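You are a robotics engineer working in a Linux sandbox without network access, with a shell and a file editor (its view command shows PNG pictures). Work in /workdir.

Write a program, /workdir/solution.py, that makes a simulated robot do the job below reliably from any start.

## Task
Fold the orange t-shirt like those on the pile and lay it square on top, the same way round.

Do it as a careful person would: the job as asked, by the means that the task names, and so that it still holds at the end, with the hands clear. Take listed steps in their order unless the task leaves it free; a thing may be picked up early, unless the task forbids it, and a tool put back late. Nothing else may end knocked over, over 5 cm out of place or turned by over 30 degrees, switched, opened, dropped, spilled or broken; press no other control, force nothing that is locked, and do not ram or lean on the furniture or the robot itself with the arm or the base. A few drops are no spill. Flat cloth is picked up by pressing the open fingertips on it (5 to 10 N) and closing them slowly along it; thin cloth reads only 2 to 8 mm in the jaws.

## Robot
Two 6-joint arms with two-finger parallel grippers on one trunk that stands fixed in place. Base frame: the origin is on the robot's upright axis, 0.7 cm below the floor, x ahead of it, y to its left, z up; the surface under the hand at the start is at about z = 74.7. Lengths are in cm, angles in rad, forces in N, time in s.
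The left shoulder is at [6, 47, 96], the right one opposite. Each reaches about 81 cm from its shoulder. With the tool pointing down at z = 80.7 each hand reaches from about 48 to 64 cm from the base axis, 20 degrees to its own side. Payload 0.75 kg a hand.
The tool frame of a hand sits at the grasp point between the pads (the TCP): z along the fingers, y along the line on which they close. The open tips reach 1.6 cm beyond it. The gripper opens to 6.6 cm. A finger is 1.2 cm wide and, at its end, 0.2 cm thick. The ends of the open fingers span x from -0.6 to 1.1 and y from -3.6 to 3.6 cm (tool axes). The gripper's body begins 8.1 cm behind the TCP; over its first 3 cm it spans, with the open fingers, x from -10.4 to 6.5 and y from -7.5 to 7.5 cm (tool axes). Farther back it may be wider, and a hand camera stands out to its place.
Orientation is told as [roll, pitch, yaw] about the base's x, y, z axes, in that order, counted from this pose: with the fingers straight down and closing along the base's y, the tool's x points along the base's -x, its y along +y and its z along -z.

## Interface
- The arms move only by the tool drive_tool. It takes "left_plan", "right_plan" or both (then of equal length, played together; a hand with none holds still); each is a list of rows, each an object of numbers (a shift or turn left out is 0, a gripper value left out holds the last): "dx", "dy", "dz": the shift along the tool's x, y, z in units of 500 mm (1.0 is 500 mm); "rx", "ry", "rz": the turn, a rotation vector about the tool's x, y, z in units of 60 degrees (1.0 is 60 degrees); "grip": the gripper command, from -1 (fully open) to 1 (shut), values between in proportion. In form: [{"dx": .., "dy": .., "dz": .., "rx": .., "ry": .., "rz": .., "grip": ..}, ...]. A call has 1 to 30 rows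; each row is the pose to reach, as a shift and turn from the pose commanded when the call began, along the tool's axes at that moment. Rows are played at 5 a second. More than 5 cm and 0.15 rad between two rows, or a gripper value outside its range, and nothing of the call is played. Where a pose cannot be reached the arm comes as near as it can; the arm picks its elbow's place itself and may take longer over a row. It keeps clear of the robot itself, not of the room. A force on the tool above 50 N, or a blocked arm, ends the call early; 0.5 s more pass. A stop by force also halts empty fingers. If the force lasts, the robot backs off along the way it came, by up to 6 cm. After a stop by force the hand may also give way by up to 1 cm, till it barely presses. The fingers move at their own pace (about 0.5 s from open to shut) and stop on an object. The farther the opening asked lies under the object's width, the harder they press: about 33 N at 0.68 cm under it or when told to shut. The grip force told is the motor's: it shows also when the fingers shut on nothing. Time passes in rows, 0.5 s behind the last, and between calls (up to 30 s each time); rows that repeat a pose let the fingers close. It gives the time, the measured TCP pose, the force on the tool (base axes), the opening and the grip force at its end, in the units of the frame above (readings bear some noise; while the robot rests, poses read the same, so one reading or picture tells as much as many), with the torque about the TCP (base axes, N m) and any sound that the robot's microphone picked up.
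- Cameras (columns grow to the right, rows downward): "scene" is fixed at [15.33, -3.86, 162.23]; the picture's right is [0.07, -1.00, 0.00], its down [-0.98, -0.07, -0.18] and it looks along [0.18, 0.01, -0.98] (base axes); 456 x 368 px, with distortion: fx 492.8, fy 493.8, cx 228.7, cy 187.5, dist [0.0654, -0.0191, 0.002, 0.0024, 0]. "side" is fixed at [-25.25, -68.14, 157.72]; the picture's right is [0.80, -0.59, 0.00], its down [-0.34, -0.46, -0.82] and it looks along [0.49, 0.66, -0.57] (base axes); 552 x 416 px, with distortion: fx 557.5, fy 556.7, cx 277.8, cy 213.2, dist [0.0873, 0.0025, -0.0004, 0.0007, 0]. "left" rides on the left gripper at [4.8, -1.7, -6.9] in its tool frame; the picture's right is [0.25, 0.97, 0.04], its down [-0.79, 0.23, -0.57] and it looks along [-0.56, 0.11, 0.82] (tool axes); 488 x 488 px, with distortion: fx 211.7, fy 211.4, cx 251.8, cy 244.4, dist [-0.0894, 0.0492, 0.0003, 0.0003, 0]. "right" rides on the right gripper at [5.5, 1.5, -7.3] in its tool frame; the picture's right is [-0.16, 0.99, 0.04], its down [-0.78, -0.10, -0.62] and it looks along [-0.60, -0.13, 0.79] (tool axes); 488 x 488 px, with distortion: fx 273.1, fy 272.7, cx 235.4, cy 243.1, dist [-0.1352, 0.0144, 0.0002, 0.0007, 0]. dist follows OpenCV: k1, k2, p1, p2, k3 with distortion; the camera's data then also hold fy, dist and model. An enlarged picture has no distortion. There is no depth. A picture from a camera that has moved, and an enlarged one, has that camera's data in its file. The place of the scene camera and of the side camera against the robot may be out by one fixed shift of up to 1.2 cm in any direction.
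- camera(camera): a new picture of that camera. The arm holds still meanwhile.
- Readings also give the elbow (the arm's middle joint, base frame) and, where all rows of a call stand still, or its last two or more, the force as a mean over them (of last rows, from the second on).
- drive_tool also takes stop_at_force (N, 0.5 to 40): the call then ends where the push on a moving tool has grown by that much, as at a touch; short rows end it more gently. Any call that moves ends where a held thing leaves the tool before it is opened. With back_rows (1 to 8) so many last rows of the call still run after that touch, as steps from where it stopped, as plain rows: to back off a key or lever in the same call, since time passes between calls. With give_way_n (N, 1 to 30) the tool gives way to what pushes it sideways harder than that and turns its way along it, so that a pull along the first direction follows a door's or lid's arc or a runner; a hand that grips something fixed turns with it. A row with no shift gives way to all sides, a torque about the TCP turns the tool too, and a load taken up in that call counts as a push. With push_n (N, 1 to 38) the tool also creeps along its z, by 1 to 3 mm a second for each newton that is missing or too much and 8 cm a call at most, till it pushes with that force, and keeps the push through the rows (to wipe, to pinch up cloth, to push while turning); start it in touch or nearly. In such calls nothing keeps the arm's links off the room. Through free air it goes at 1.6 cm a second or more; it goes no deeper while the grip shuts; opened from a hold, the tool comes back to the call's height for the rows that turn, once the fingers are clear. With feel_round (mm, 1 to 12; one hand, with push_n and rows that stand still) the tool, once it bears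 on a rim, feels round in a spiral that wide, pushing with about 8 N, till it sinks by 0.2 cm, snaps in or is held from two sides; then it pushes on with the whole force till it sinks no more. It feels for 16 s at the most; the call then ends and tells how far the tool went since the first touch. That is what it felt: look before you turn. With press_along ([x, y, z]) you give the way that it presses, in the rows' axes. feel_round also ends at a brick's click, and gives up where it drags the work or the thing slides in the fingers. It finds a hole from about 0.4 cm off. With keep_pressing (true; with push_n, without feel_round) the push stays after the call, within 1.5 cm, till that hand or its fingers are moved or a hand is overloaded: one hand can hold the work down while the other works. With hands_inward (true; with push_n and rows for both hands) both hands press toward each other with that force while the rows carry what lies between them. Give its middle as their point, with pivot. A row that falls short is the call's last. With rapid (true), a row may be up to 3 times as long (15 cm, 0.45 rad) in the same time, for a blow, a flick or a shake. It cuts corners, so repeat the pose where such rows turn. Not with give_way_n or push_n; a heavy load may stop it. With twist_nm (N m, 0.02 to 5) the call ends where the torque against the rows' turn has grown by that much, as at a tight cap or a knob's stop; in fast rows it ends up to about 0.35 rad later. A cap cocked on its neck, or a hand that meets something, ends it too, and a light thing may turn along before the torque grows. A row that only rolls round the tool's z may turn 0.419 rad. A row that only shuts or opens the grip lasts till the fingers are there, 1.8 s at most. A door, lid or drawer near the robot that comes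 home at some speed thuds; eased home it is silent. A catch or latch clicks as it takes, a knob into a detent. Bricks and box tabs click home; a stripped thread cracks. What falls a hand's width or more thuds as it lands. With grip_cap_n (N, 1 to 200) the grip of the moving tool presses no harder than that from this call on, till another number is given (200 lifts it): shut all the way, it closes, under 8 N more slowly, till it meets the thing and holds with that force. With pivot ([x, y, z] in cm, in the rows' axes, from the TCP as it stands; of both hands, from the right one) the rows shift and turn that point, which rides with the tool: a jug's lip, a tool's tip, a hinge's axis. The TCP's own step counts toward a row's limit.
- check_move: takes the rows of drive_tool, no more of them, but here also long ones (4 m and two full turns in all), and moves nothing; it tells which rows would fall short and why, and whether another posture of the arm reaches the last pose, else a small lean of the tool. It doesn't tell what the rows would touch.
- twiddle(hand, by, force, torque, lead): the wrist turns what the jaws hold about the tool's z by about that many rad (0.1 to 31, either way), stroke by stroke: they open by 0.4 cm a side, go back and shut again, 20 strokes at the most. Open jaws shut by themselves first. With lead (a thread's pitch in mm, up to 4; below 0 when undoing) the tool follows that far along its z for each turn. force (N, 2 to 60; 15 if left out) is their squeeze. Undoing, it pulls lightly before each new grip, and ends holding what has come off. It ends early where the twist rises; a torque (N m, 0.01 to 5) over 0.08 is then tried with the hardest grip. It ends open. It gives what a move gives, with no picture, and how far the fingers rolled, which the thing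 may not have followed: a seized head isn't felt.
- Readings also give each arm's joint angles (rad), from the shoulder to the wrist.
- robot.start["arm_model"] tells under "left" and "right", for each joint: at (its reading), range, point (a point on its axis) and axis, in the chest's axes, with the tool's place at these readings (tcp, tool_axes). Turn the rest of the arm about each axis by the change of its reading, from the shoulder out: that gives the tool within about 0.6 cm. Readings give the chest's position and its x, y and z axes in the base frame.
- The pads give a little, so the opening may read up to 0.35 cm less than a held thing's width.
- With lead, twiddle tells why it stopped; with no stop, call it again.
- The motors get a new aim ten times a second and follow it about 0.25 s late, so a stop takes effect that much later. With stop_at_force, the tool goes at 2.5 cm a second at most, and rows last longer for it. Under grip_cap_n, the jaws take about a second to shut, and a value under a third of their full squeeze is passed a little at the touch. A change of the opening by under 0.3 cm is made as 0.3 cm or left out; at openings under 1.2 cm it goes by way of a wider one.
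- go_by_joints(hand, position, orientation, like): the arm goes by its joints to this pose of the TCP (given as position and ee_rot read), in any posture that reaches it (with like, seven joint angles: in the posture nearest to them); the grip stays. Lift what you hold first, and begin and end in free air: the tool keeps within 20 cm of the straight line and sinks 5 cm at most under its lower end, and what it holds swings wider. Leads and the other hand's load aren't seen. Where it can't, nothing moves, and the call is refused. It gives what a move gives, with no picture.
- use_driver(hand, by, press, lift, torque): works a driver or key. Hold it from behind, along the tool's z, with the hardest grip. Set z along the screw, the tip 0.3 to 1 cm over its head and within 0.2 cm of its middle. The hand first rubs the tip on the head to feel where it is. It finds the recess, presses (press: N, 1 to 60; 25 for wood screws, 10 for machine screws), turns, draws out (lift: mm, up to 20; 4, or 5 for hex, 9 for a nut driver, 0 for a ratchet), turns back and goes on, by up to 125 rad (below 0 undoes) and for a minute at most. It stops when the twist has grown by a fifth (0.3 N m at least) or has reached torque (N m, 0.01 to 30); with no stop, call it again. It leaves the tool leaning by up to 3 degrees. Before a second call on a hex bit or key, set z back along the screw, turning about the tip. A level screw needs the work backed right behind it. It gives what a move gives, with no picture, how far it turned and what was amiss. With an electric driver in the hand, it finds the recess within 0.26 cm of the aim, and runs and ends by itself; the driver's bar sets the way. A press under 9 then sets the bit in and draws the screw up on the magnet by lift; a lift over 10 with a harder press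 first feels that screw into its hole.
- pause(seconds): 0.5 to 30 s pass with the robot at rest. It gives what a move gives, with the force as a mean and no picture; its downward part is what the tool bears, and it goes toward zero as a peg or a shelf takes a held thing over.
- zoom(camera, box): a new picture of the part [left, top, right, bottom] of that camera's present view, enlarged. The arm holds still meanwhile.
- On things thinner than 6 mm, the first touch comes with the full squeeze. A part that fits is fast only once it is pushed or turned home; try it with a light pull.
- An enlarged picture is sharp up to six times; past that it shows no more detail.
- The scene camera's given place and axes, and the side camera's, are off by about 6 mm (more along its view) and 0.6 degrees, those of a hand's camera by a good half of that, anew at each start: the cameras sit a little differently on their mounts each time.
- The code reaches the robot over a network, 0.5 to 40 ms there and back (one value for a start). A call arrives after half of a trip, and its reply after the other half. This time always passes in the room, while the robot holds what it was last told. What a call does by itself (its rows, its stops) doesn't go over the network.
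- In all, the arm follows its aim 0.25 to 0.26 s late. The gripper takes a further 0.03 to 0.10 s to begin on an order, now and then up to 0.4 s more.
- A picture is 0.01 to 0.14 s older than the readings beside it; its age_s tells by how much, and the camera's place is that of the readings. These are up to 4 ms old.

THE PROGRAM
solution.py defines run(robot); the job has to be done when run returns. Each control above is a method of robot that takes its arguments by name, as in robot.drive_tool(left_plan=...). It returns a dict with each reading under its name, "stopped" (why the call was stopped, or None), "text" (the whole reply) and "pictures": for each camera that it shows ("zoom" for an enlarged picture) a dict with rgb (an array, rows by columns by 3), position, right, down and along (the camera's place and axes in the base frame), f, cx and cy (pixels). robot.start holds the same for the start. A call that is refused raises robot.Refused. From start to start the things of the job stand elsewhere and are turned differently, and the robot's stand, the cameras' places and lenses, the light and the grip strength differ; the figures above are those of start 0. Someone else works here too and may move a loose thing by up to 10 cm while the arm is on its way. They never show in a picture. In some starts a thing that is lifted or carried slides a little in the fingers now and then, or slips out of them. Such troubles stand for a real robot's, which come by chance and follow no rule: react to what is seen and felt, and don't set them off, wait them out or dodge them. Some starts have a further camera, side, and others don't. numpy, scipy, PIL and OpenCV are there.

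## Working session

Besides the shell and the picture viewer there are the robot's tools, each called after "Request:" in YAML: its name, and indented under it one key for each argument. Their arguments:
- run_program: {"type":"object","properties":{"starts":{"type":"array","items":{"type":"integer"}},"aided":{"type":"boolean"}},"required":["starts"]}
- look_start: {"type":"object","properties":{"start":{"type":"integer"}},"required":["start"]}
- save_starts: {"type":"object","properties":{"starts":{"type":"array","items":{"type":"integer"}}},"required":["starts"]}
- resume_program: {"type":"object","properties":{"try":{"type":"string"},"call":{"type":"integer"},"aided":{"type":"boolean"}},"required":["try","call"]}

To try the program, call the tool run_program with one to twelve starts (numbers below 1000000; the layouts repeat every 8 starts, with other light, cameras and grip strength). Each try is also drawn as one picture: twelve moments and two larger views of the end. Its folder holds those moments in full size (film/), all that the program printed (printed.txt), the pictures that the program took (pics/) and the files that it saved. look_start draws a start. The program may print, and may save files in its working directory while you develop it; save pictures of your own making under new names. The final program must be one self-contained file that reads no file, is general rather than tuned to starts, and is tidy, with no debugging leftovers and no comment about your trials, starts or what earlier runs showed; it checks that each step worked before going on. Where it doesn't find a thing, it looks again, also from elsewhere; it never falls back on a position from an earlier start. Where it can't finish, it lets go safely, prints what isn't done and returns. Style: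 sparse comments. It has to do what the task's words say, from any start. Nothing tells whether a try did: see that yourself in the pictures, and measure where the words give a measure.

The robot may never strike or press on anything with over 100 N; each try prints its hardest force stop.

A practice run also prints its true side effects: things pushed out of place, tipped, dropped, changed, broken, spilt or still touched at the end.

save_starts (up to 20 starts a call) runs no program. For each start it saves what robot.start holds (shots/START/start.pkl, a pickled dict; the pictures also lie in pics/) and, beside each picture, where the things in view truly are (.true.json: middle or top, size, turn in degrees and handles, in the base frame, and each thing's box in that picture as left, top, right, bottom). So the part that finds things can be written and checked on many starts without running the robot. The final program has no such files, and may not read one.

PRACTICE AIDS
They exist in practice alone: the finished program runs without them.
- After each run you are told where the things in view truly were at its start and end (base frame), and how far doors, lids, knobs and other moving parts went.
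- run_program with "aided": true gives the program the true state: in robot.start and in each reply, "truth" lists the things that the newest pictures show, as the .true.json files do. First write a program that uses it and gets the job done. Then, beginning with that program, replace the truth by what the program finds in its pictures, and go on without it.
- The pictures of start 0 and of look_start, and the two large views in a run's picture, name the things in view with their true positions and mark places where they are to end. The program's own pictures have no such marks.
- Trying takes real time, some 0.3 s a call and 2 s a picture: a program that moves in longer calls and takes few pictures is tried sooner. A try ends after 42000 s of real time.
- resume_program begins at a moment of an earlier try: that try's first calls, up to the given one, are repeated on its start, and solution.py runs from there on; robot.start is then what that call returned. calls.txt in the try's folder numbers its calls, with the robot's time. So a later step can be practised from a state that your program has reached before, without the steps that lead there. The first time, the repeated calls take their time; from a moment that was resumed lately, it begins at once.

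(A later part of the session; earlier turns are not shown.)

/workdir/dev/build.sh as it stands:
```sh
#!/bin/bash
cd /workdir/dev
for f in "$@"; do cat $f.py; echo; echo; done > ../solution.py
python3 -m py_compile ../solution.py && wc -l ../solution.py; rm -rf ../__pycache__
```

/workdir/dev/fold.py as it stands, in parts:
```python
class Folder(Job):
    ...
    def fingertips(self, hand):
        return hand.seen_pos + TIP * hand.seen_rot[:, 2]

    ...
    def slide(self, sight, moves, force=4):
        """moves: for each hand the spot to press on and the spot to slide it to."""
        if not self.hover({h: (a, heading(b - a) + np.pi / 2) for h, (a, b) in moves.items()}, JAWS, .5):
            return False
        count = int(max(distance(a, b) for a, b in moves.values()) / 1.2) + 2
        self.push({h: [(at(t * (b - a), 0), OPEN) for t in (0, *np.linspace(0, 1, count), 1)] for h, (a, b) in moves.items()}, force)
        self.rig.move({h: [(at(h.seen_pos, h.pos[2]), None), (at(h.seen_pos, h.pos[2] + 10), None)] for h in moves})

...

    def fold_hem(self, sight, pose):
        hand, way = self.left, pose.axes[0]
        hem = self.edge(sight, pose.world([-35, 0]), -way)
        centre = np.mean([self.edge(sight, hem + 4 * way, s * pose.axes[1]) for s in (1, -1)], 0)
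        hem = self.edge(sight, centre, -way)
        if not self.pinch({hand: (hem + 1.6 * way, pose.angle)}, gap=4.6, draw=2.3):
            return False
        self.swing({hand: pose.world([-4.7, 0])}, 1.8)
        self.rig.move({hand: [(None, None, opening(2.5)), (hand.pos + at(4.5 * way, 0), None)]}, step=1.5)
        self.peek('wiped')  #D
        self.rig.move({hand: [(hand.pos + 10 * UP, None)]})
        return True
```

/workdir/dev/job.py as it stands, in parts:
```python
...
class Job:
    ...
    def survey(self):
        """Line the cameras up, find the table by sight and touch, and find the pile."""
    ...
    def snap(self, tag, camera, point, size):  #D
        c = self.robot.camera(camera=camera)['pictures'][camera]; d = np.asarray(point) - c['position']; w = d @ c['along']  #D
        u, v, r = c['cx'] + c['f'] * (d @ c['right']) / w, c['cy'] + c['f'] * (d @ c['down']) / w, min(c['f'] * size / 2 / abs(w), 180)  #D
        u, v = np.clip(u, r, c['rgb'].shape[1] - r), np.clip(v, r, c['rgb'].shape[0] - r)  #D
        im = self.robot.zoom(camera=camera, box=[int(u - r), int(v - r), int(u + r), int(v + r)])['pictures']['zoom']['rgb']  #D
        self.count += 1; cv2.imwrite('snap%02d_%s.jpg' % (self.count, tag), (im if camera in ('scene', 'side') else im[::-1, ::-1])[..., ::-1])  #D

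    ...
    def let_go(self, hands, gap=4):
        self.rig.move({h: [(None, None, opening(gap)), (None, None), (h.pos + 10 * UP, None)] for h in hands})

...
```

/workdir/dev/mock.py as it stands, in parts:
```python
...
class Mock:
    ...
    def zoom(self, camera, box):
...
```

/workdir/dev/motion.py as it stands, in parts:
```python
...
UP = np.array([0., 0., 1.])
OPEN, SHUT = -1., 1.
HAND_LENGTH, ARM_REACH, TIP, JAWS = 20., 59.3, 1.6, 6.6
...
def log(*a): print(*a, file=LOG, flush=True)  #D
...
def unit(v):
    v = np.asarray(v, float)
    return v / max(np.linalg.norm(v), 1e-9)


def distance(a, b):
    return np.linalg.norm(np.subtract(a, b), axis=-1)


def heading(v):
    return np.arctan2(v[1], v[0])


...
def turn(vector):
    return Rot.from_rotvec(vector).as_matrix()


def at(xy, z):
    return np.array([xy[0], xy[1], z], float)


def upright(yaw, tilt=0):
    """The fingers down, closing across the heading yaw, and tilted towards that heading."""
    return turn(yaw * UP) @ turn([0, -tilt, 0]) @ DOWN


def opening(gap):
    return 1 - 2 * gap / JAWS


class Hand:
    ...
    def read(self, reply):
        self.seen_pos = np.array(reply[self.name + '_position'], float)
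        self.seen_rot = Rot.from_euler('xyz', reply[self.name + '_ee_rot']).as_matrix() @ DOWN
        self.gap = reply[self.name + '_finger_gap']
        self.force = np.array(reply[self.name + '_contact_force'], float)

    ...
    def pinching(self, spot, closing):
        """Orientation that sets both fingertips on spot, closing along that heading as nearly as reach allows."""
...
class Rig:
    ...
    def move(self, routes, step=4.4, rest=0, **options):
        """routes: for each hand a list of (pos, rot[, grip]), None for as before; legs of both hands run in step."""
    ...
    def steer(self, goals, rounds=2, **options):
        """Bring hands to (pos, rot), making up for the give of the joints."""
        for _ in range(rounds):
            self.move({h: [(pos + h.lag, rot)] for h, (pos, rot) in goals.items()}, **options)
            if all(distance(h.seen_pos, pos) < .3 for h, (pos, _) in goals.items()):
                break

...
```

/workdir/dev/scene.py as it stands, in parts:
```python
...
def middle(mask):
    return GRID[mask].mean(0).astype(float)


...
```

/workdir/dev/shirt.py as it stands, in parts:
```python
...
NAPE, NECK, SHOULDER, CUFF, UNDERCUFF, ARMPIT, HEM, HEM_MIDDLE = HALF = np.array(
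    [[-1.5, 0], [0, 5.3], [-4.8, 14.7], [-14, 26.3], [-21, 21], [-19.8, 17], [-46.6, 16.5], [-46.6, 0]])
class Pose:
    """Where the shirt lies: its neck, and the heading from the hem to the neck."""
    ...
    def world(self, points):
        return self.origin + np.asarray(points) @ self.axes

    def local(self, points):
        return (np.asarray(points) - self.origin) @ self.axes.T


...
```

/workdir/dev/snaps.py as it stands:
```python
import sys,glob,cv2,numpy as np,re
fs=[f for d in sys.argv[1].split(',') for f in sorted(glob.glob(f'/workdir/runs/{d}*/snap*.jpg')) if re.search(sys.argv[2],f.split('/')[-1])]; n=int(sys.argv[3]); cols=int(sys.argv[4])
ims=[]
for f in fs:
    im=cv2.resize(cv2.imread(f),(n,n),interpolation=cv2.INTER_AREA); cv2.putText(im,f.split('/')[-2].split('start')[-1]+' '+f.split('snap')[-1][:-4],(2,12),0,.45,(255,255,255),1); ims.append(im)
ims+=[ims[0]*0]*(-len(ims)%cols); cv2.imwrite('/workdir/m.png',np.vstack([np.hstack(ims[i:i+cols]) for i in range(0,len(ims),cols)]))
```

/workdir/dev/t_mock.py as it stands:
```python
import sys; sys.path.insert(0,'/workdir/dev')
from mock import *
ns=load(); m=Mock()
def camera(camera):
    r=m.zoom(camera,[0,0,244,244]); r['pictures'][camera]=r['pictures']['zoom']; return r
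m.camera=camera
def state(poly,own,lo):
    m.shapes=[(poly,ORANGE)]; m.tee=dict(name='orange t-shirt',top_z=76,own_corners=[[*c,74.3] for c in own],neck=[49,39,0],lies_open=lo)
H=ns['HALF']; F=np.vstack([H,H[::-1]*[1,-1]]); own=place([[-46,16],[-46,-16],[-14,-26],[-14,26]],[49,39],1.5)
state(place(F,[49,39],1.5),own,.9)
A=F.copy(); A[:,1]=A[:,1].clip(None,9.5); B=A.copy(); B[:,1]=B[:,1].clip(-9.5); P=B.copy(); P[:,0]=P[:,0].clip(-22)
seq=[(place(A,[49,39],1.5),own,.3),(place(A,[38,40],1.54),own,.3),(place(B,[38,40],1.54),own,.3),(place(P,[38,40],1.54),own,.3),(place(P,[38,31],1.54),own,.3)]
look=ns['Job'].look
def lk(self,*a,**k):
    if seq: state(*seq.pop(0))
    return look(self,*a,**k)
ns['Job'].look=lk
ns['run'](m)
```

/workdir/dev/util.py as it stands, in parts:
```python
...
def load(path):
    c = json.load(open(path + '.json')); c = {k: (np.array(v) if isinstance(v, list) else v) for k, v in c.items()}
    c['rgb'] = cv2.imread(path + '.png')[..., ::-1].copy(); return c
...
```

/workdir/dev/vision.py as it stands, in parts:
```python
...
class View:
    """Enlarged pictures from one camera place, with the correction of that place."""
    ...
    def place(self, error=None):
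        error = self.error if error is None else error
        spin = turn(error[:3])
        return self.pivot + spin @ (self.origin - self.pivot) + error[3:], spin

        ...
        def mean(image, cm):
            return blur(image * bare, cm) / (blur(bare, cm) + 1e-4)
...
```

View /workdir/m.png

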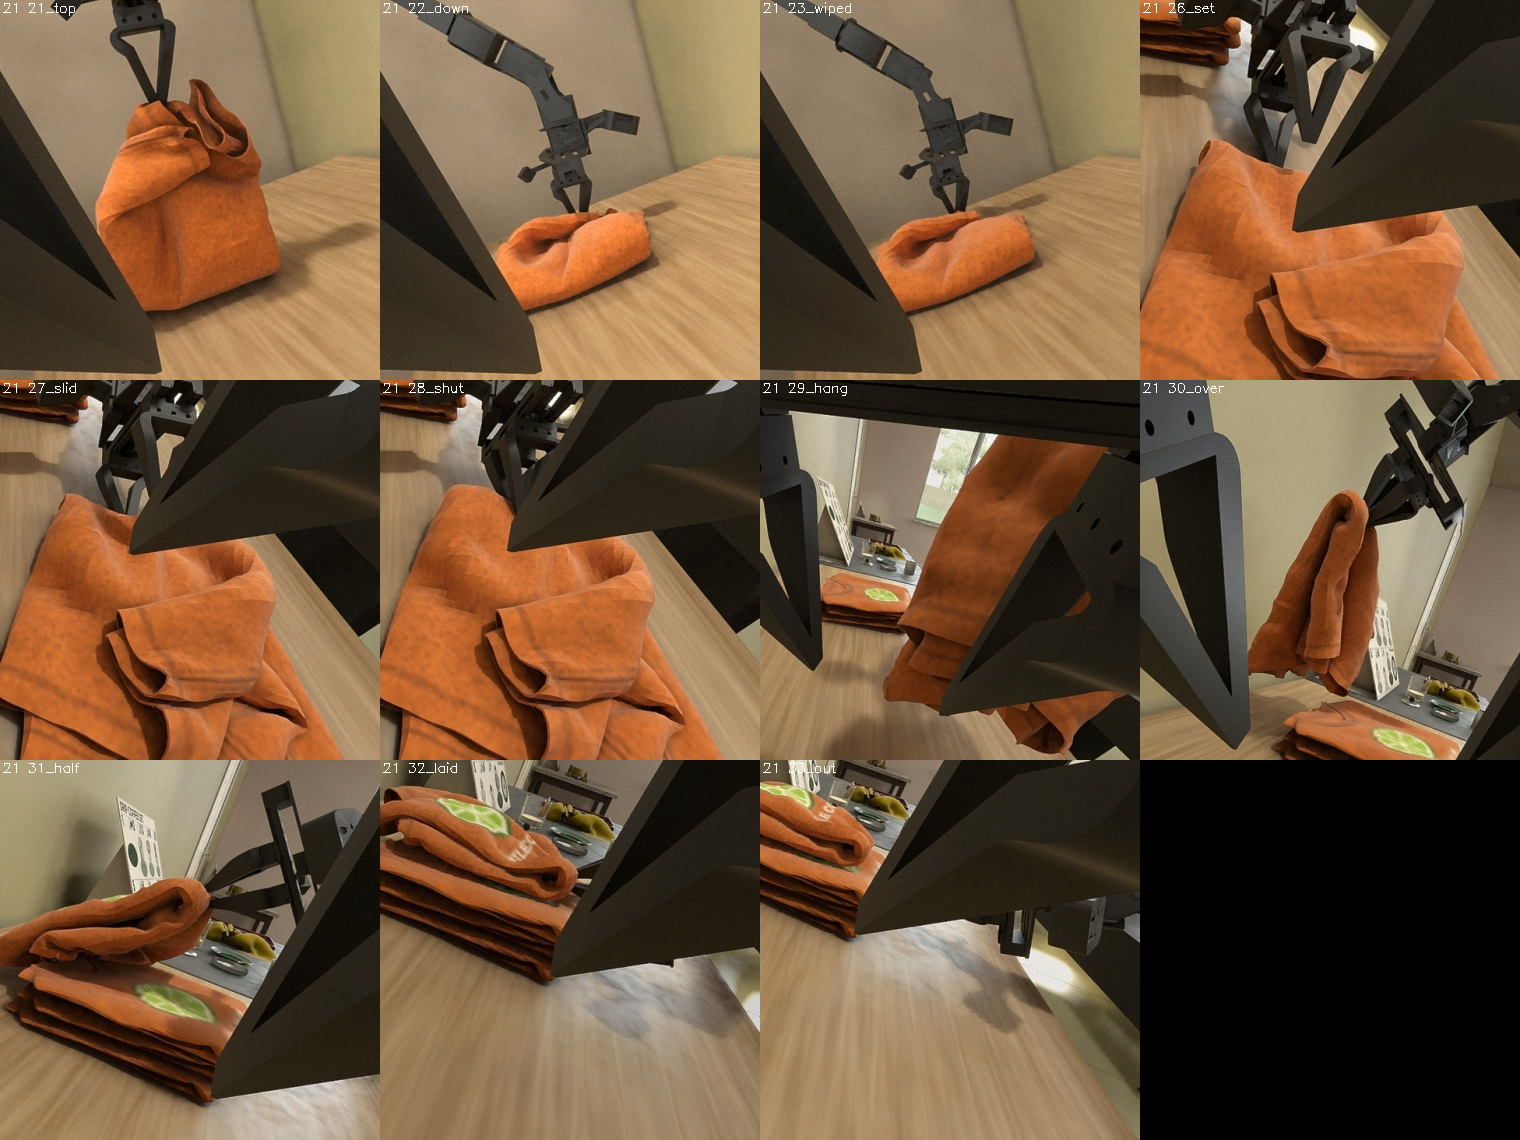

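```bash
cd /workdir/dev; python3 - <<'E'
import pickle,glob
for f in sorted(glob.glob('../runs/008_start21/look*.pkl')):
    d=pickle.load(open(f,'rb'))
    for t in d['truth']:
        if 'own_corners' in t or 'end' in f or 'survey' in f: print(f[-14:],t['name'],t['centre'],t['top_z'],t['corners'])
import cv2
im=cv2.imread('../runs/008_start21/film.png'); print(im.shape)
import os; print(sorted(os.listdir('../runs/008_start21/film')), len(os.listdir('../runs/008_start21/pics')))
E
python3 snaps.py 008 'snap(0[2-9]|1[2-9])' 300 4;  grep -A22 'LOOK 10' ../runs/008_start21/log.txt | cut -c1-150 | grep '^  ' | head -12
```

```text
k01_survey.pkl orange t-shirt [47.1, 18.2, 74.4] 77.5 [[23.5, 31.2, 74.0], [33.9, -5.5, 75.5], [62.2, -6.3, 75.3], [63.9, 33.7, 75.0]]
k01_survey.pkl folded orange t-shirt [54.0, -20.0, 78.8] 79.9 [[43.9, -29.2, 79.7], [63.4, -30.1, 79.6], [66.6, -12.1, 78.9], [44.5, -10.1, 79.8]]
k01_survey.pkl folded orange t-shirt [53.7, -20.4, 76.7] 77.8 [[43.8, -11.0, 77.7], [44.1, -30.0, 77.6], [63.6, -30.1, 77.6], [65.7, -11.5, 77.1]]
ook10_near.pkl orange t-shirt [50.1, 17.9, 74.6] 77.7 [[37.5, -6.4, 75.4], [61.9, -6.6, 75.1], [68.9, 28.7, 74.9], [39.8, 39.0, 75.1]]
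ook11_slid.pkl orange t-shirt [45.7, 16.6, 74.5] 77.8 [[28.4, -4.3, 74.8], [54.3, -8.9, 75.5], [66.7, 23.3, 74.8], [39.4, 39.3, 74.7]]
look20_far.pkl orange t-shirt [39.0, 18.3, 74.8] 78.7 [[29.1, -5.9, 75.0], [45.2, -8.3, 74.4], [47.8, 39.7, 74.8], [34.3, 40.0, 74.7]]
look24_hem.pkl orange t-shirt [41.1, 27.2, 75.5] 80.4 [[31.1, 18.4, 75.4], [48.2, 15.5, 76.6], [46.9, 41.4, 74.5], [33.2, 40.2, 74.7]]
ok25_drawn.pkl orange t-shirt [41.6, 19.5, 75.4] 80.4 [[31.7, 10.7, 75.2], [48.7, 7.6, 75.6], [47.6, 33.9, 74.7], [33.7, 32.6, 74.7]]
look34_end.pkl orange t-shirt [58.0, -22.9, 81.4] 84.6 [[46.6, -14.9, 81.7], [49.0, -31.4, 80.4], [70.8, -30.8, 79.2], [71.1, -17.0, 78.9]]
look34_end.pkl folded orange t-shirt [53.9, -19.9, 78.6] 79.9 [[43.9, -29.1, 79.7], [63.1, -30.0, 77.8], [66.2, -11.5, 78.9], [44.8, -10.0, 77.8]]
look34_end.pkl folded orange t-shirt [53.7, -20.4, 76.6] 77.8 [[43.7, -11.1, 77.8], [44.0, -30.0, 77.6], [63.6, -30.1, 77.6], [65.7, -11.4, 77.1]]
(1000, 1280, 3)
['00_0s.png', '01_28s.png', '02_55s.png', '03_79s.png', '04_105s.png', '05_124s.png', '06_156s.png', '07_190s.png', '08_241s.png', '09_285s.png', '10_357s.png', '11_409s.png'] 334
  l t270.1 (2s) cmd [39.1 30.9 79.6] err [-0.2 -0.1 -0.1] F [ 1.4 -0.4  2.7] gap 6.60 
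  r t270.1 (2s) cmd [38.4  0.9 79.6] err [ 0.1 -0.5 -0.5] F [-1.2 -1.9  2.2] gap 6.60 
  l t270.8 (2s) cmd [39.3 31.  77. ] err [-0.3 -0.1 -0.2] F [ 0.8 -1.5  1.3] gap 6.60 
  r t270.8 (2s) cmd [38.3  1.4 77.3] err [-0.3 -0.8 -0.9] F [-6.2 -8.6  1.3] gap 6.60 
  l t271.6 (5s) cmd [39.4 31.1 77. ] err [-0.5  0.1 -0.4] F [-2.6  0.5  2.6] gap 6.60 
  r t271.6 (5s) cmd [38.7  1.8 77.7] err [-0.3 -0.7 -1.1] F [ -8.8 -13.5   2.1] gap 6.60 
  l t274.3 (27s) cmd [30.2 32.  77. ] err [ 1.4  0.2 -1.5] F [12.3 -0.2  4.9] gap 6.56 {'push_n': 4}
  r t274.3 (27s) cmd [29.6  2.7 77.7] err [ 1.3 -0.5 -2.3] F [7.5 7.  7.1] gap 6.60 {'push_n': 4}
  l t275.6 (12s) cmd [31.6 32.2 85.7] err [-0.6  0.5 -1.2] F [ 0.1  0.5 -3.9] gap 6.60 
  r t275.6 (12s) cmd [30.9  2.2 86.2] err [-0.6 -0.8 -3.1] F [-0.6 -0.8 -3.2] gap 6.60 
  l t279.3 (4s) cmd [ 30.  45. 112.] err [-0.  -0.  -1.1] F [-1.6 -0.7 -3.9] gap 6.60 
  r t279.3 (4s) cmd [ 30. -45. 112.] err [-0.   0.2 -1.7] F [-0.6  0.5 -3.4] gap 6.60 
```

View /workdir/m.png

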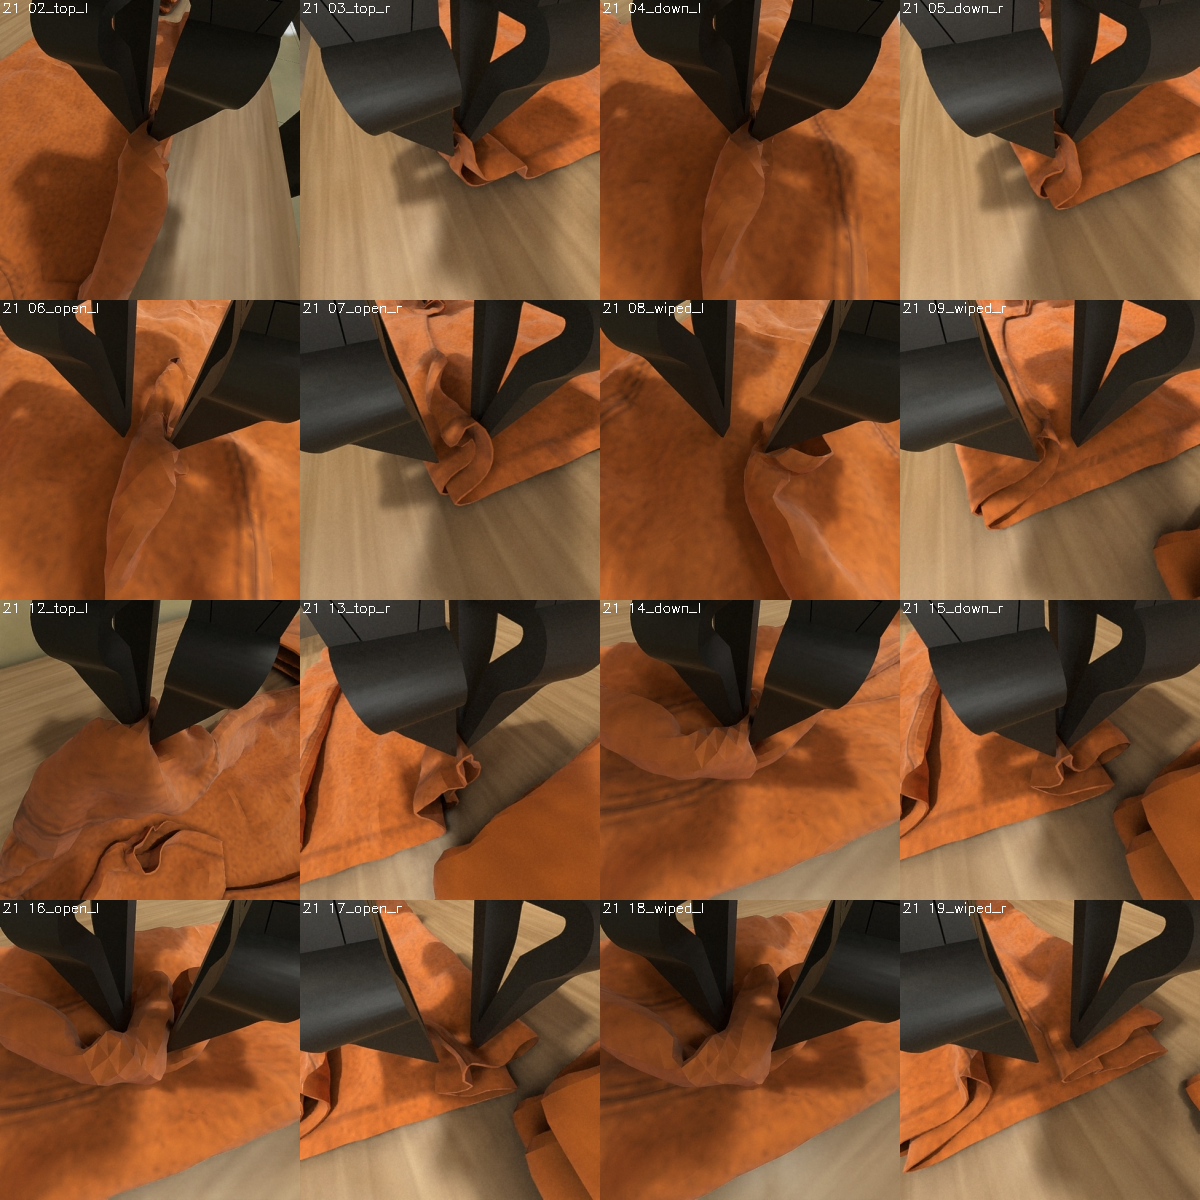

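```bash
cd /workdir; grep -B3 'LOOK 20' runs/008_start21/log.txt | cut -c1-100; awk '$2>310 && $2<323' runs/008_start21/calls.txt | tail -8; head -3 runs/008_start21/calls.txt; tail -1 runs/008_start21/calls.txt; head -1 runs/008_start21/log.txt | cut -c300-; ls runs/008_start21/pics | tail -34 | tr '\n' ' '
```

```text
  r t317.2 (1s) cmd [ 37.5 -20.  120. ] err [ 0.1 -0.2 -0.8] F [-6.9 -6.8 -7.9] gap 6.60 
  l t318.4 (1s) cmd [ 41.  19. 120.] err [ 0.2 -0.  -0.7] F [ 1.  -0.5  2.6] gap 6.60 
  r t318.4 (1s) cmd [ 41. -19. 120.] err [ 0.2 -0.1 -0.5] F [1.9 1.7 3.6] gap 6.60 
LOOK 20 far area 743 [[39.2, -6.6, 76.6], [33.2, -3.2, 76.1], [42.4, 29.1, 75.9], [39.2, 26.9, 78.0]
345 317.3 s zoom
346 317.3 s zoom
347 318.4 s drive_tool
348 318.5 s zoom
349 318.5 s zoom
350 318.5 s zoom
351 318.5 s zoom
352 321.9 s drive_tool
1 2.6 s drive_tool
2 3.4 s go_by_joints
3 4.1 s go_by_joints
465 409.1 s zoom
'right_joint angles', 'right_elbow', 'chest position', 'chest axes', '1.53 times; it has an f, cx and cy of its own', 'truth', 'pictures', 'arm_model']
482_zoom.json 482_zoom.png 485_zoom.json 485_zoom.png 486_zoom.json 486_zoom.png 487_zoom.json 487_zoom.png 488_zoom.json 488_zoom.png 490_zoom.json 490_zoom.png 491_zoom.json 491_zoom.png 492_zoom.json 492_zoom.png 493_zoom.json 493_zoom.png 495_zoom.json 495_zoom.png 496_zoom.json 496_zoom.png 497_zoom.json 497_zoom.png 498_zoom.json 498_zoom.png 500_zoom.json 500_zoom.png 501_zoom.json 501_zoom.png 502_zoom.json 502_zoom.png 503_zoom.json 503_zoom.png 
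```

```bash
cd /workdir; python3 - <<'E'
import cv2
im=cv2.imread('runs/008_start21/film.png'); cv2.imwrite('m.png',im[600:])
E
```

```text
(no output)
```

View /workdir/m.png

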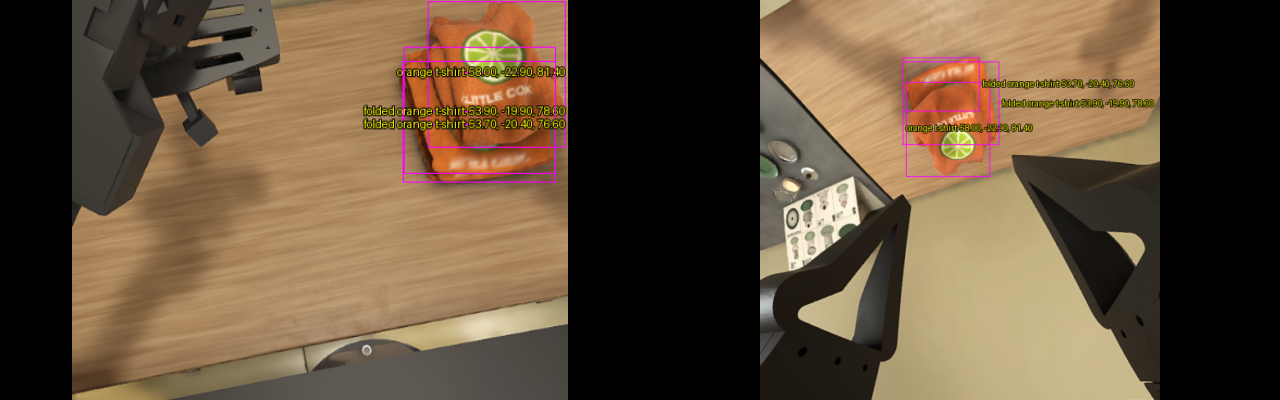

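```bash
cd /workdir/dev; python3 - <<'E'
s=open('fold.py').read()
s=s.replace('''    def fold_hem(self''','''    def strip(self, sight, pose):
        """Pose of the shirt once both sides are folded in."""
        for _ in range(2):
            middles = [np.mean([self.edge(sight, pose.world([a, 0]), s * pose.axes[1]) for s in (1, -1)], 0) for a in range(-40, -5)]
            slope, offset = np.polyfit(*pose.local(middles).T, 1)
            pose = Pose(*pose.world([0, offset]), pose.angle + np.arctan(slope))
            pose = Pose(*np.mean([self.edge(sight, pose.world([-9, s * NECK[1]]), pose.axes[0]) for s in (1, -1)], 0), pose.angle)
        return pose

    def pat(self, hand, spots, closing, height=0):
        for spot in spots:
            rot = hand.pinching(at(spot, self.z + height), closing)
            low = at(spot, self.z + height + .4) - TIP * rot[:, 2]
            self.rig.move({hand: [(low + 7 * UP, rot, OPEN), (low + 2.5 * UP, rot)]}, rest=1)
            self.rig.move({hand: [(low + hand.lag, rot)]}, step=1)
            self.rig.move({hand: [(low + 8 * UP, rot)]})

    def watch(self, hand, eye, target):  #D
        d = np.subtract(target, eye); self.rig.move({hand: [(eye, upright(heading(d), np.pi / 2 + np.arcsin(unit(d)[2]) + .25), OPEN)]})  #D

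    def fold_hem(self''').replace("pose.world([-4.7, 0])}, 1.8","pose.world([-1.7, 0])}, 1.8")
open('fold.py','w').write(s)
E
cat > exp3.py <<'E'
def find_table(*a): return np.array([[22.0, -57.2], [81.3, -56.9], [80.8, 51.6], [21.5, 51.3]])


def main(robot):
    job = Folder(robot); L, R = job.hands; rig = job.rig
    sight = job.survey()
    pose = job.strip(sight, Pose(42, 40, 1.48)); log('pose', pose.origin, np.degrees(pose.angle))
    mid = at(pose.world([-38, 0]), job.z + 1)
    job.watch(R, (33, -32, 86), mid)
    job.snap('before', 'right', mid, 24)
    job.pat(L, [pose.world([a, 7.3]) for a in (-41, -37.7, -28, -24.7)], pose.angle)
    rig.move({L: [(L.pos + [0, 10, 10], None)]})
    job.snap('after', 'right', mid, 24)
    mid = at(pose.world([-22, 0]), job.z + 3)
    job.watch(R, (33, -24, 88), mid)
    job.peek = lambda tag: job.snap(tag, 'right', mid + 4 * UP, 34)
    if not job.fold_hem(sight, pose): job.let_go([L])
    sight = job.look('hem')
    fold = pose.local(job.edge(sight, pose.world([-12, 0]), -pose.axes[0]))[0]; log('fold at', fold, job.tee['top_z'])
    job.watch(R, (36, -10, 85), mid)
    job.snap('before', 'right', mid, 24)
    job.pat(L, [pose.world([fold + 1.5, c]) for c in (0, 4.2, -4.2)], pose.angle + np.pi / 2, .5)
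    rig.move({L: [(L.pos + [0, 10, 10], None)]})
    job.snap('after', 'right', mid, 24)
    spot = pose.world([fold + 4, 0])
    job.slide(sight, {L: (spot, spot + [0, -9])})
    sight = job.look('drawn')
    edge = job.edge(sight, middle(sight.mask), -pose.axes[0])
    sides = [job.edge(sight, edge + 4 * pose.axes[0], s * pose.axes[1]) for s in (1, -1)]
    edge = job.edge(sight, np.mean(sides, 0), -pose.axes[0]); way = at(pose.axes[0], 0); log('edge', edge, sides, job.tee['corners'], job.tee['top_z'])
    job.watch(L, (64, edge[1] + 22, 88), at(edge, job.z))
    def see(tag, size=26): job.snap(tag, 'left', job.fingertips(R) - (size - 26) / 2 * UP, size)
    rot = upright(pose.angle, np.radians(58)) @ turn(UP * np.pi / 2)
    low = TIP * rot[:, 2] - 3.6 * rot[:, 1] * np.sign(rot[2, 1])
    p = at(edge, job.z) - 2 * way - low
    rig.move({R: [(p + 22 * UP, rot, OPEN), (p + 4 * UP, rot)]})
    rig.steer({R: (p + UP, rot)})
    rig.move({R: [(R.pos - 1.0 * UP, None)]}, step=.3)
    rig.move({R: [(R.pos + 6.5 * way - .3 * UP, None)]}, step=.8)
    see('slid', 20); job.snap('slid', 'right', job.fingertips(R), 20)
    rig.move({R: [(None, None, SHUT)]}, rest=1)
    see('shut', 20); job.snap('shut', 'right', job.fingertips(R), 20)
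    pile = job.pile; top = job.z + pile.height
    rig.move({L: [((62, 40, 95), None)]})
    rig.move({R: [(R.pos + 8 * way + 16 * UP, None), (R.pos + 4 * way + 30 * UP, upright(pose.angle, .5) @ turn(UP * np.pi / 2))]}, step=2.5)
    def over(a, h, tilt):
        rot = upright(pile.angle, np.radians(tilt)) @ turn(-UP * np.pi / 2)
        return at(pile.centre + a * pile.axes[0], top + h) - TIP * rot[:, 2], rot
    rig.move({R: [((50, -10, top + 29), upright(.8, .3)), over(12, 28, 35)]}, step=2.5, rest=2)
    job.watch(L, (54, 22, 92), at(pile.centre, top + 6))
    def both(tag, size):
        job.snap(tag, 'left', at(pile.centre, top + 3 + (size - 34)), size); job.snap(tag, 'scene', at(pile.centre, top + 6), size + 4)
    both('over', 44)
    rig.move({R: [over(12, 21, 35), over(4, 20, 40), over(-3, 15, 50)]}, step=2)
    both('half', 38)
    rig.steer({R: over(-pile.length / 2 + .5, 2, 68)}, rounds=3, step=1.5)
    both('laid', 34)
    rig.move({R: [(None, None, opening(2.5)), (R.pos - at(7 * pile.axes[0], 0), None)]}, step=1.5)
    both('out', 34)
    rig.move({R: [(R.pos + 15 * UP, None)]})
    job.pat(R, [pile.centre + np.array(p) @ pile.axes for p in ((-8.5, 0), (-8.5, 4.2), (-8.5, -4.2), (0, 4.2), (0, -4.2))], pile.angle + np.pi / 2, pile.height - .5)
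    rig.move({R: [(R.pos + [-15, -10, 15], None)]})
    both('patted', 34)
    job.look('end'); log(job.tee)
E
./build.sh motion vision scene shirt job fold shim exp3; sed -i 's/^look=ns/state(*seq[2]); del seq[:3]\nlook=ns/' t_mock.py; python3 t_mock.py; grep -v '^  \|^LOOK\|^check' /tmp/mock/log.txt | cut -c1-150 | tail -8
```

```text
1002 ../solution.py
Traceback (most recent call last):
  File "solution.py", line 931, in run
    try: main(Shim(robot))
         ~~~~^^^^^^^^^^^^^
  File "solution.py", line 966, in main
    edge = job.edge(sight, np.mean(sides, 0), -pose.axes[0]); way = at(pose.axes[0], 0); log('edge', edge, sides, job.tee['corners'], job.tee['top_z'])
                                                                                                                  ~~~~~~~^^^^^^^^^^^
KeyError: 'corners'

pose [38.01 39.96] 88.14342183537106
hover [('left', array([36.56, -5.01, 74.2 ]), 88, array([ 0., -8., -2.]))]
fold at -21.999999999999996 76
hover [('left', array([37.43, 21.97, 74.7 ]), 0, array([  0.,   0., -90.]))]
Traceback (most recent call last):
KeyError: 'corners'

real 13.664504766464233
```

```bash
cd /workdir/dev; sed -i "s/top_z=76,/top_z=76,corners=[],/" t_mock.py; python3 t_mock.py; grep -v '^  \|^LOOK\|^check' /tmp/mock/log.txt | cut -c1-150 | tail -3
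```

```text
edge [37.32  9.  ] [array([27.85, 13.31]), array([47.04, 12.69])] [] 76
{'name': 'orange t-shirt', 'top_z': 76, 'corners': [], 'own_corners': [[np.float64(29.786168937620793), np.float64(-5.75297415710326), 74.3], [np.floa
real 17.640311241149902
```

Request:
resume_program:
  try: "008_start21"
  call: 351
  aided: true

```text
start 21: the program ran to its end; ended at 490 s after 204 calls; force stops 0; side effects: none; picture: runs/009_start21/film.png
truly, at the start (base frame, cm): orange t-shirt middle [46.9, 9.9, 76.9], its own corners (two of the hem, then the upper outer ends) [[41.6, 13.6, 74.0], [47.7, 13.1, 75.9], [52.3, 3.9, 73.9], [41.3, 17.0, 73.9]], the middle of its top edge [58.8, 10.7, 74.0], 20% lying open; folded orange t-shirt middle [53.8, -19.8, 78.7]; folded orange t-shirt middle [53.7, -20.4, 76.7]; folded orange t-shirt middle [54.3, -19.7, 74.8]
truly, at the end (base frame, cm): orange t-shirt middle [55.1, -22.7, 80.7], its own corners (two of the hem, then the upper outer ends) [[64.1, -18.8, 80.5], [57.7, -26.1, 79.4], [60.0, -19.7, 81.9], [59.0, -22.7, 81.0]], the middle of its top edge [66.9, -20.0, 78.8], 25% lying open; folded orange t-shirt middle [53.9, -19.9, 78.3]; folded orange t-shirt middle [53.7, -20.4, 76.4]; folded orange t-shirt middle [54.2, -19.7, 74.7]
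```

```bash
cd /workdir; grep -v '^  ' runs/009_start21/log.txt | tail -n +2 | cut -c1-330; cd dev; python3 snaps.py 009 . 300 6
```

```text
table z 73.85 stereo 74.11 [[22.0, -57.0], [81.0, -57.0], [81.0, 52.0], [22.0, 51.0]]
pile [ 53.22 -19.96] -3 [21.58 19.49  5.3 ]
LOOK 1 survey area 803 [[39.2, -6.6, 76.6], [33.2, -3.2, 76.1], [42.4, 29.1, 75.9], [39.2, 26.9, 78.0]] [42.9, 39.1, 74.0] 0.45 real 458
pose [40.52 39.43] 85.62426118391124
hover [('left', array([37.28, -5.45, 73.85]), 86, array([ -0., -11.,  -4.]))]
LOOK 7 hem area 407 [[41.9, 38.8, 74.7], [37.7, 36.5, 79.1], [42.5, 31.2, 75.6], [39.9, 30.9, 76.1]] [42.0, 41.1, 74.0] 0.23 real 642
fold at -21.200000000000003 79.2
hover [('left', array([39.2 , 22.28, 74.35]), 0, array([  0.,   0., -90.]))]
LOOK 10 drawn area 418 [[42.3, 30.6, 74.7], [38.1, 27.9, 79.1], [42.9, 23.0, 75.6], [40.2, 22.6, 76.1]] [42.5, 33.0, 74.0] 0.24 real 799
edge [38.74  9.62] [array([29.85, 14.11]), array([48.2 , 12.71])] [[30.4, 10.5, 74.9], [47.8, 8.9, 75.3], [47.6, 33.9, 74.6], [33.8, 33.2, 74.8]] 79.2
LOOK 25 end area 164 [[64.1, -18.8, 80.5], [57.7, -26.1, 79.4], [60.0, -19.7, 81.9], [59.0, -22.7, 81.0]] [66.9, -20.0, 78.8] 0.25 real 1315
{'name': 'orange t-shirt', 'centre': [55.1, -22.7, 80.7], 'corners': [[43.9, -14.4, 81.0], [45.2, -32.2, 79.6], [67.9, -29.4, 78.8], [68.6, -15.2, 81.7]], 'top_z': 83.8, 'own_corners': [[64.1, -18.8, 80.5], [57.7, -26.1, 79.4], [60.0, -19.7, 81.9], [59.0, -22.7, 81.0]], 'lies_open': 0.25, 'neck': [66.9, -20.0, 78.8]}
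real 1315.0521450042725
```

View /workdir/m.png

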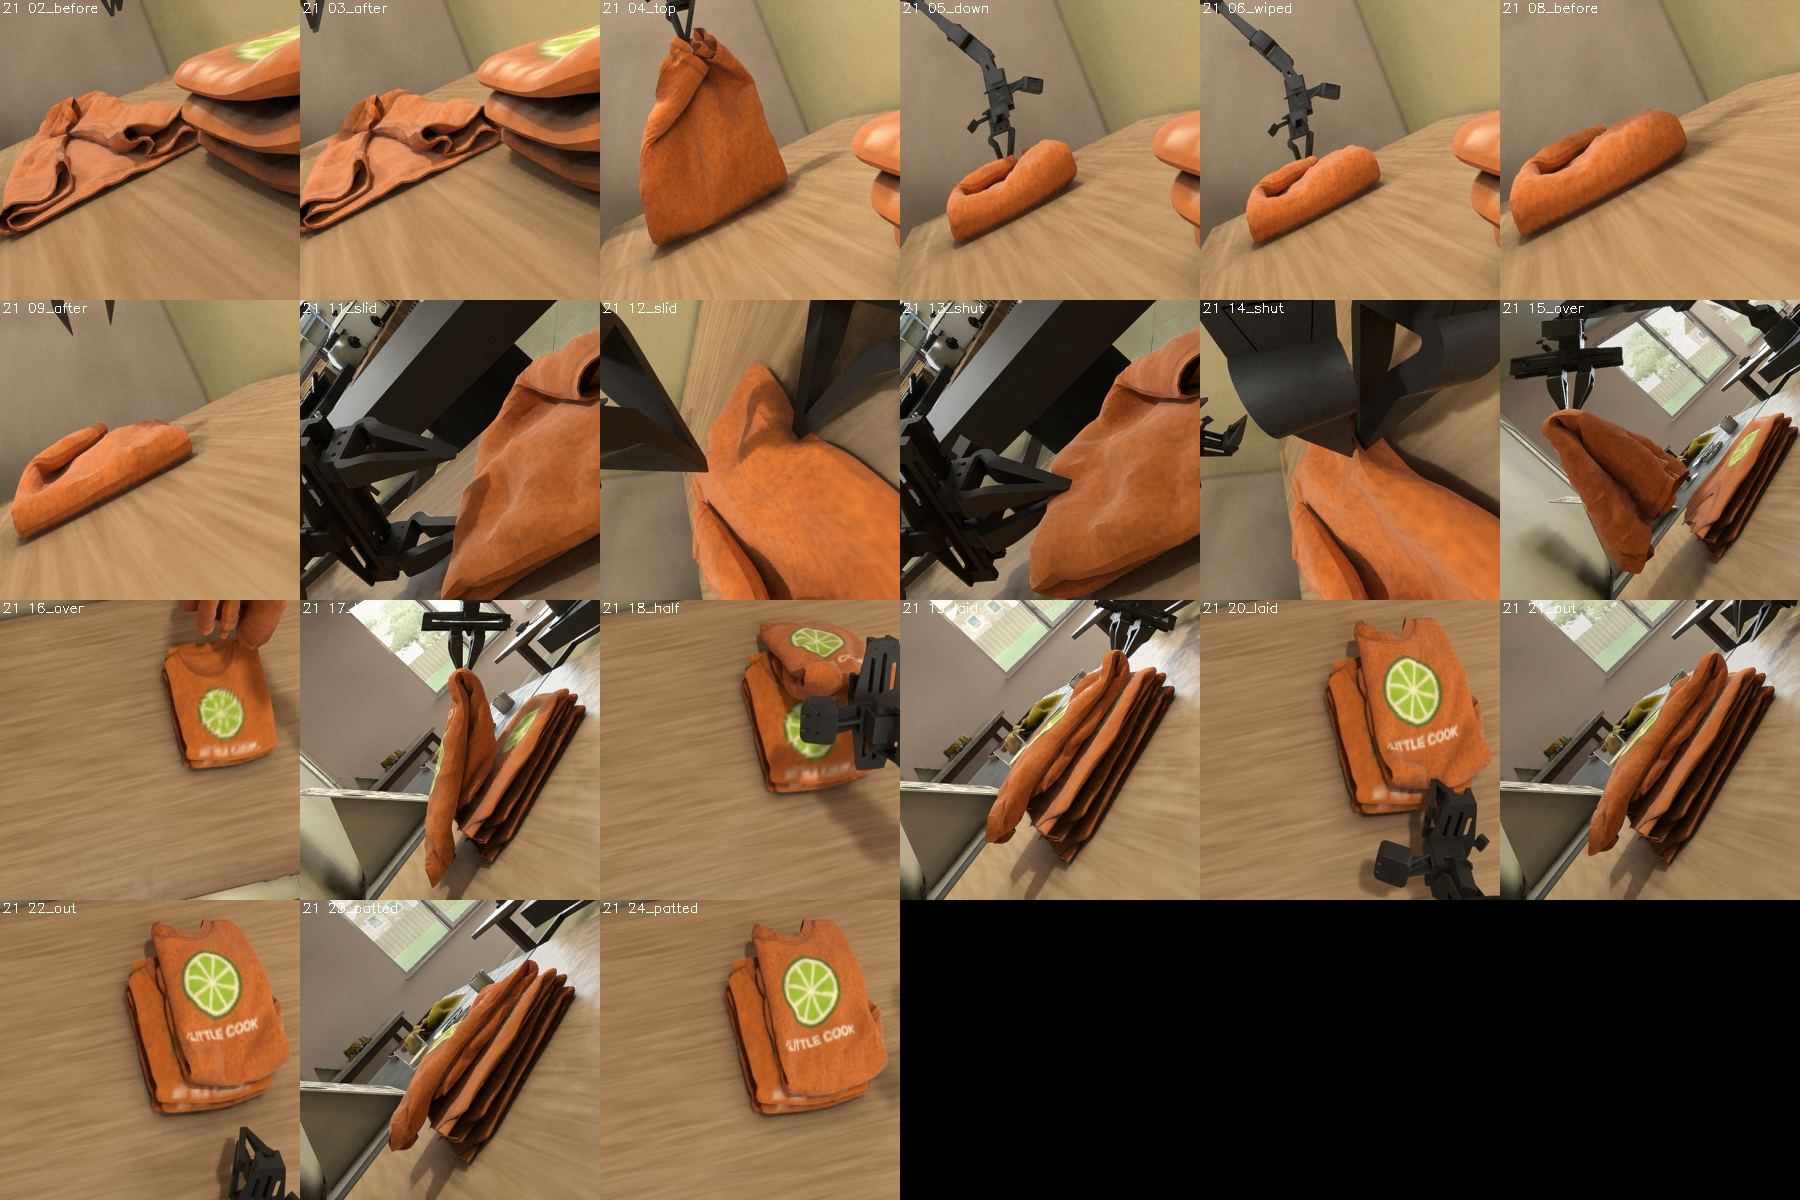

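```bash
cd /workdir; grep -A100 '^edge' runs/009_start21/log.txt | grep '^  r' | head -14 | cut -c1-120; python3 - <<'E'
import glob,json,cv2,numpy as np,pickle
T=pickle.load(open('runs/009_start21/track.pkl','rb'))
fs=[f for f in sorted(glob.glob('runs/009_start21/pics/*zoom.json'))]
sc=[(f,json.load(open(f))) for f in fs]; print(sc[0][1])
sc=[(f,j) for f,j in sc if (j.get('position') or j.get('camera',{}).get('position'))[2]>150]
print([f[-13:] for f,j in sc])
d=pickle.load(open('runs/009_start21/look25_end.pkl','rb'))
np.set_printoptions(precision=3,suppress=True)
for v in d['views']: print(v[2])
print([(t['name'],t['corners']) for t in d['truth']])
E
```

```text
  r t435.5 (2s) cmd [38.6  8.2 81.8] err [ 0.2 -0.5 -0.9] F [-1.  -1.1  2.1] gap 6.60 
  r t436.2 (0s) cmd [38.5  8.7 79.6] err [ 0.1 -0.8 -1.4] F [-3.9 -6.6  3.8] gap 6.60 
  r t436.9 (0s) cmd [38.5  9.  80.2] err [ 0.1 -0.9 -1.7] F [-4.  -6.9  2.2] gap 6.60 
  r t438.2 (1s) cmd [38.5  9.  79.2] err [ 0.1 -0.7 -1.4] F [-3.9 -5.9  4.8] gap 6.60 
  r t440.6 (15s) cmd [39.  15.5 78.9] err [ 0.5 -0.8 -1.5] F [-5.7 -8.8  4.4] gap 6.60 
  r t442.0 (14s) cmd [39.  15.5 78.9] err [ 0.4 -0.7 -1.6] F [-6.4 -9.3  4.8] gap 0.55 
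  r t446.6 (34s) cmd [ 39.3  19.5 108.9] err [ 0.8  0.1 -4.5] F [-0.2 -0.2 -5.7] gap 0.53 
  r t451.7 (63s) cmd [ 64.3 -20.5 108.5] err [-0.1 -0.1 -1.3] F [-4.9 -2.5 -1.3] gap 0.44 
  r t456.3 (53s) cmd [ 49.  -19.7  95.2] err [ 0.2 -0.4 -1.5] F [ 6.2  5.8 -1.2] gap 0.44 
  r t458.9 (52s) cmd [ 41.3 -18.9  83.2] err [ 0.3 -0.2 -0.4] F [1.6 1.3 1.4] gap 0.42 
  r t459.6 (14s) cmd [ 41.2 -19.1  82.2] err [ 0.3 -0.2 -0.4] F [1.6 1.9 2.5] gap 0.42 
  r t461.6 (17s) cmd [ 34.2 -18.8  82.2] err [ 0.2 -0.2 -1.2] F [ 2.6  3.6 -6. ] gap 2.53 
  r t463.0 (1s) cmd [ 34.2 -18.8  97.2] err [-0.  -0.6 -1.4] F [ 0.8 -1.6 -4.4] gap 2.53 
  r t466.8 (9s) cmd [ 44.7 -19.5  83.2] err [-0.2 -0.1 -0.5] F [1.7 0.4 2.9] gap 6.60 
{'position': [34.45, -17.42, 124.48], 'right': [0.3168, 0.9375, 0.1435], 'down': [0.518, -0.2979, 0.8018], 'along': [0.7945, -0.1797, -0.5801], 'f': 318.8, 'cx': 29.0, 'cy': 483.9, 'age_s': 0.077}
['390_zoom.json', '391_zoom.json', '392_zoom.json', '393_zoom.json', '453_zoom.json', '454_zoom.json', '455_zoom.json', '456_zoom.json', '495_zoom.json', '496_zoom.json', '497_zoom.json', '498_zoom.json', '537_zoom.json', '542_zoom.json', '548_zoom.json', '553_zoom.json', '574_zoom.json', '578_zoom.json', '579_zoom.json', '580_zoom.json', '581_zoom.json']
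[-0.006  0.017 -0.01   1.128  0.062  1.482]
[ 0.021  0.034  0.025 -0.133  0.013  0.205]
[ 0.038  0.056  0.055 -0.119  0.087  0.098]
[ 0.018  0.04   0.028  0.022 -0.141 -0.145]
[ 0.027  0.06   0.055  0.05   0.086 -0.125]
[ 0.007  0.038  0.028 -0.183  0.068 -0.311]
[ 0.022  0.065  0.048  0.14  -0.126 -0.132]
[('orange t-shirt', [[43.9, -14.4, 81.0], [45.2, -32.2, 79.6], [67.9, -29.4, 78.8], [68.6, -15.2, 81.7]]), ('folded orange t-shirt', [[43.7, -29.1, 78.6], [63.2, -30.1, 77.7], [66.2, -11.5, 79.0], [44.7, -9.9, 77.8]]), ('folded orange t-shirt', [[43.7, -11.0, 77.5], [43.9, -30.0, 77.0], [63.7, -30.1, 75.7], [65.7, -11.4, 77.2]]), ('folded orange t-shirt', [[44.8, -9.9, 75.7], [44.2, -28.9, 75.2], [63.7, -29.8, 75.6], [66.6, -11.4, 75.2]])]
```

```bash
cd /workdir/dev; cat > /tmp/a.py <<'E'
exec(open('/workdir/dev/off.py').read())
import json
d=pickle.load(open('/workdir/runs/009_start21/look25_end.pkl','rb'))
T=pickle.load(open('/workdir/runs/009_start21/track.pkl','rb'))
t=[t for t in T if t[0]=='right' and distance(t[1][-1][0],[41.2,-19.1,82.2])<.15][0]
tip=t[3]+1.6*t[4][:,2]; print(tip)
ims=[]
for n in (548,574):
    j=json.load(open(f'/workdir/runs/009_start21/pics/{n}_zoom.json')); im=cv2.imread(f'/workdir/runs/009_start21/pics/{n}_zoom.png'); im=cv2.resize(im,None,fx=1.6,fy=1.6,interpolation=cv2.INTER_CUBIC)
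    v=View([j]); v.error=d['views'][0][2]; c,S=v.place()
    def px(p):
        r=(np.array(p)-c)@S; w=r@j['along']; return int(1.6*(j['cx']+j['f']*(r@j['right'])/w)),int(1.6*(j['cy']+j['f']*(r@j['down'])/w))
    cv2.circle(im,px(tip),3,(255,255,255),-1)
    for k,th in enumerate(d['truth'][:2]):
        for p in th['corners']: cv2.circle(im,px(p),3,[(255,0,0),(0,255,0)][k],-1)
    ims.append(im)
cv2.imwrite('/workdir/m.png',np.hstack([i[:min(len(k) for k in ims)] for i in ims]))
E
python3 /tmp/a.py
```

```text
[ 42.93 -19.42  81.2 ]
```

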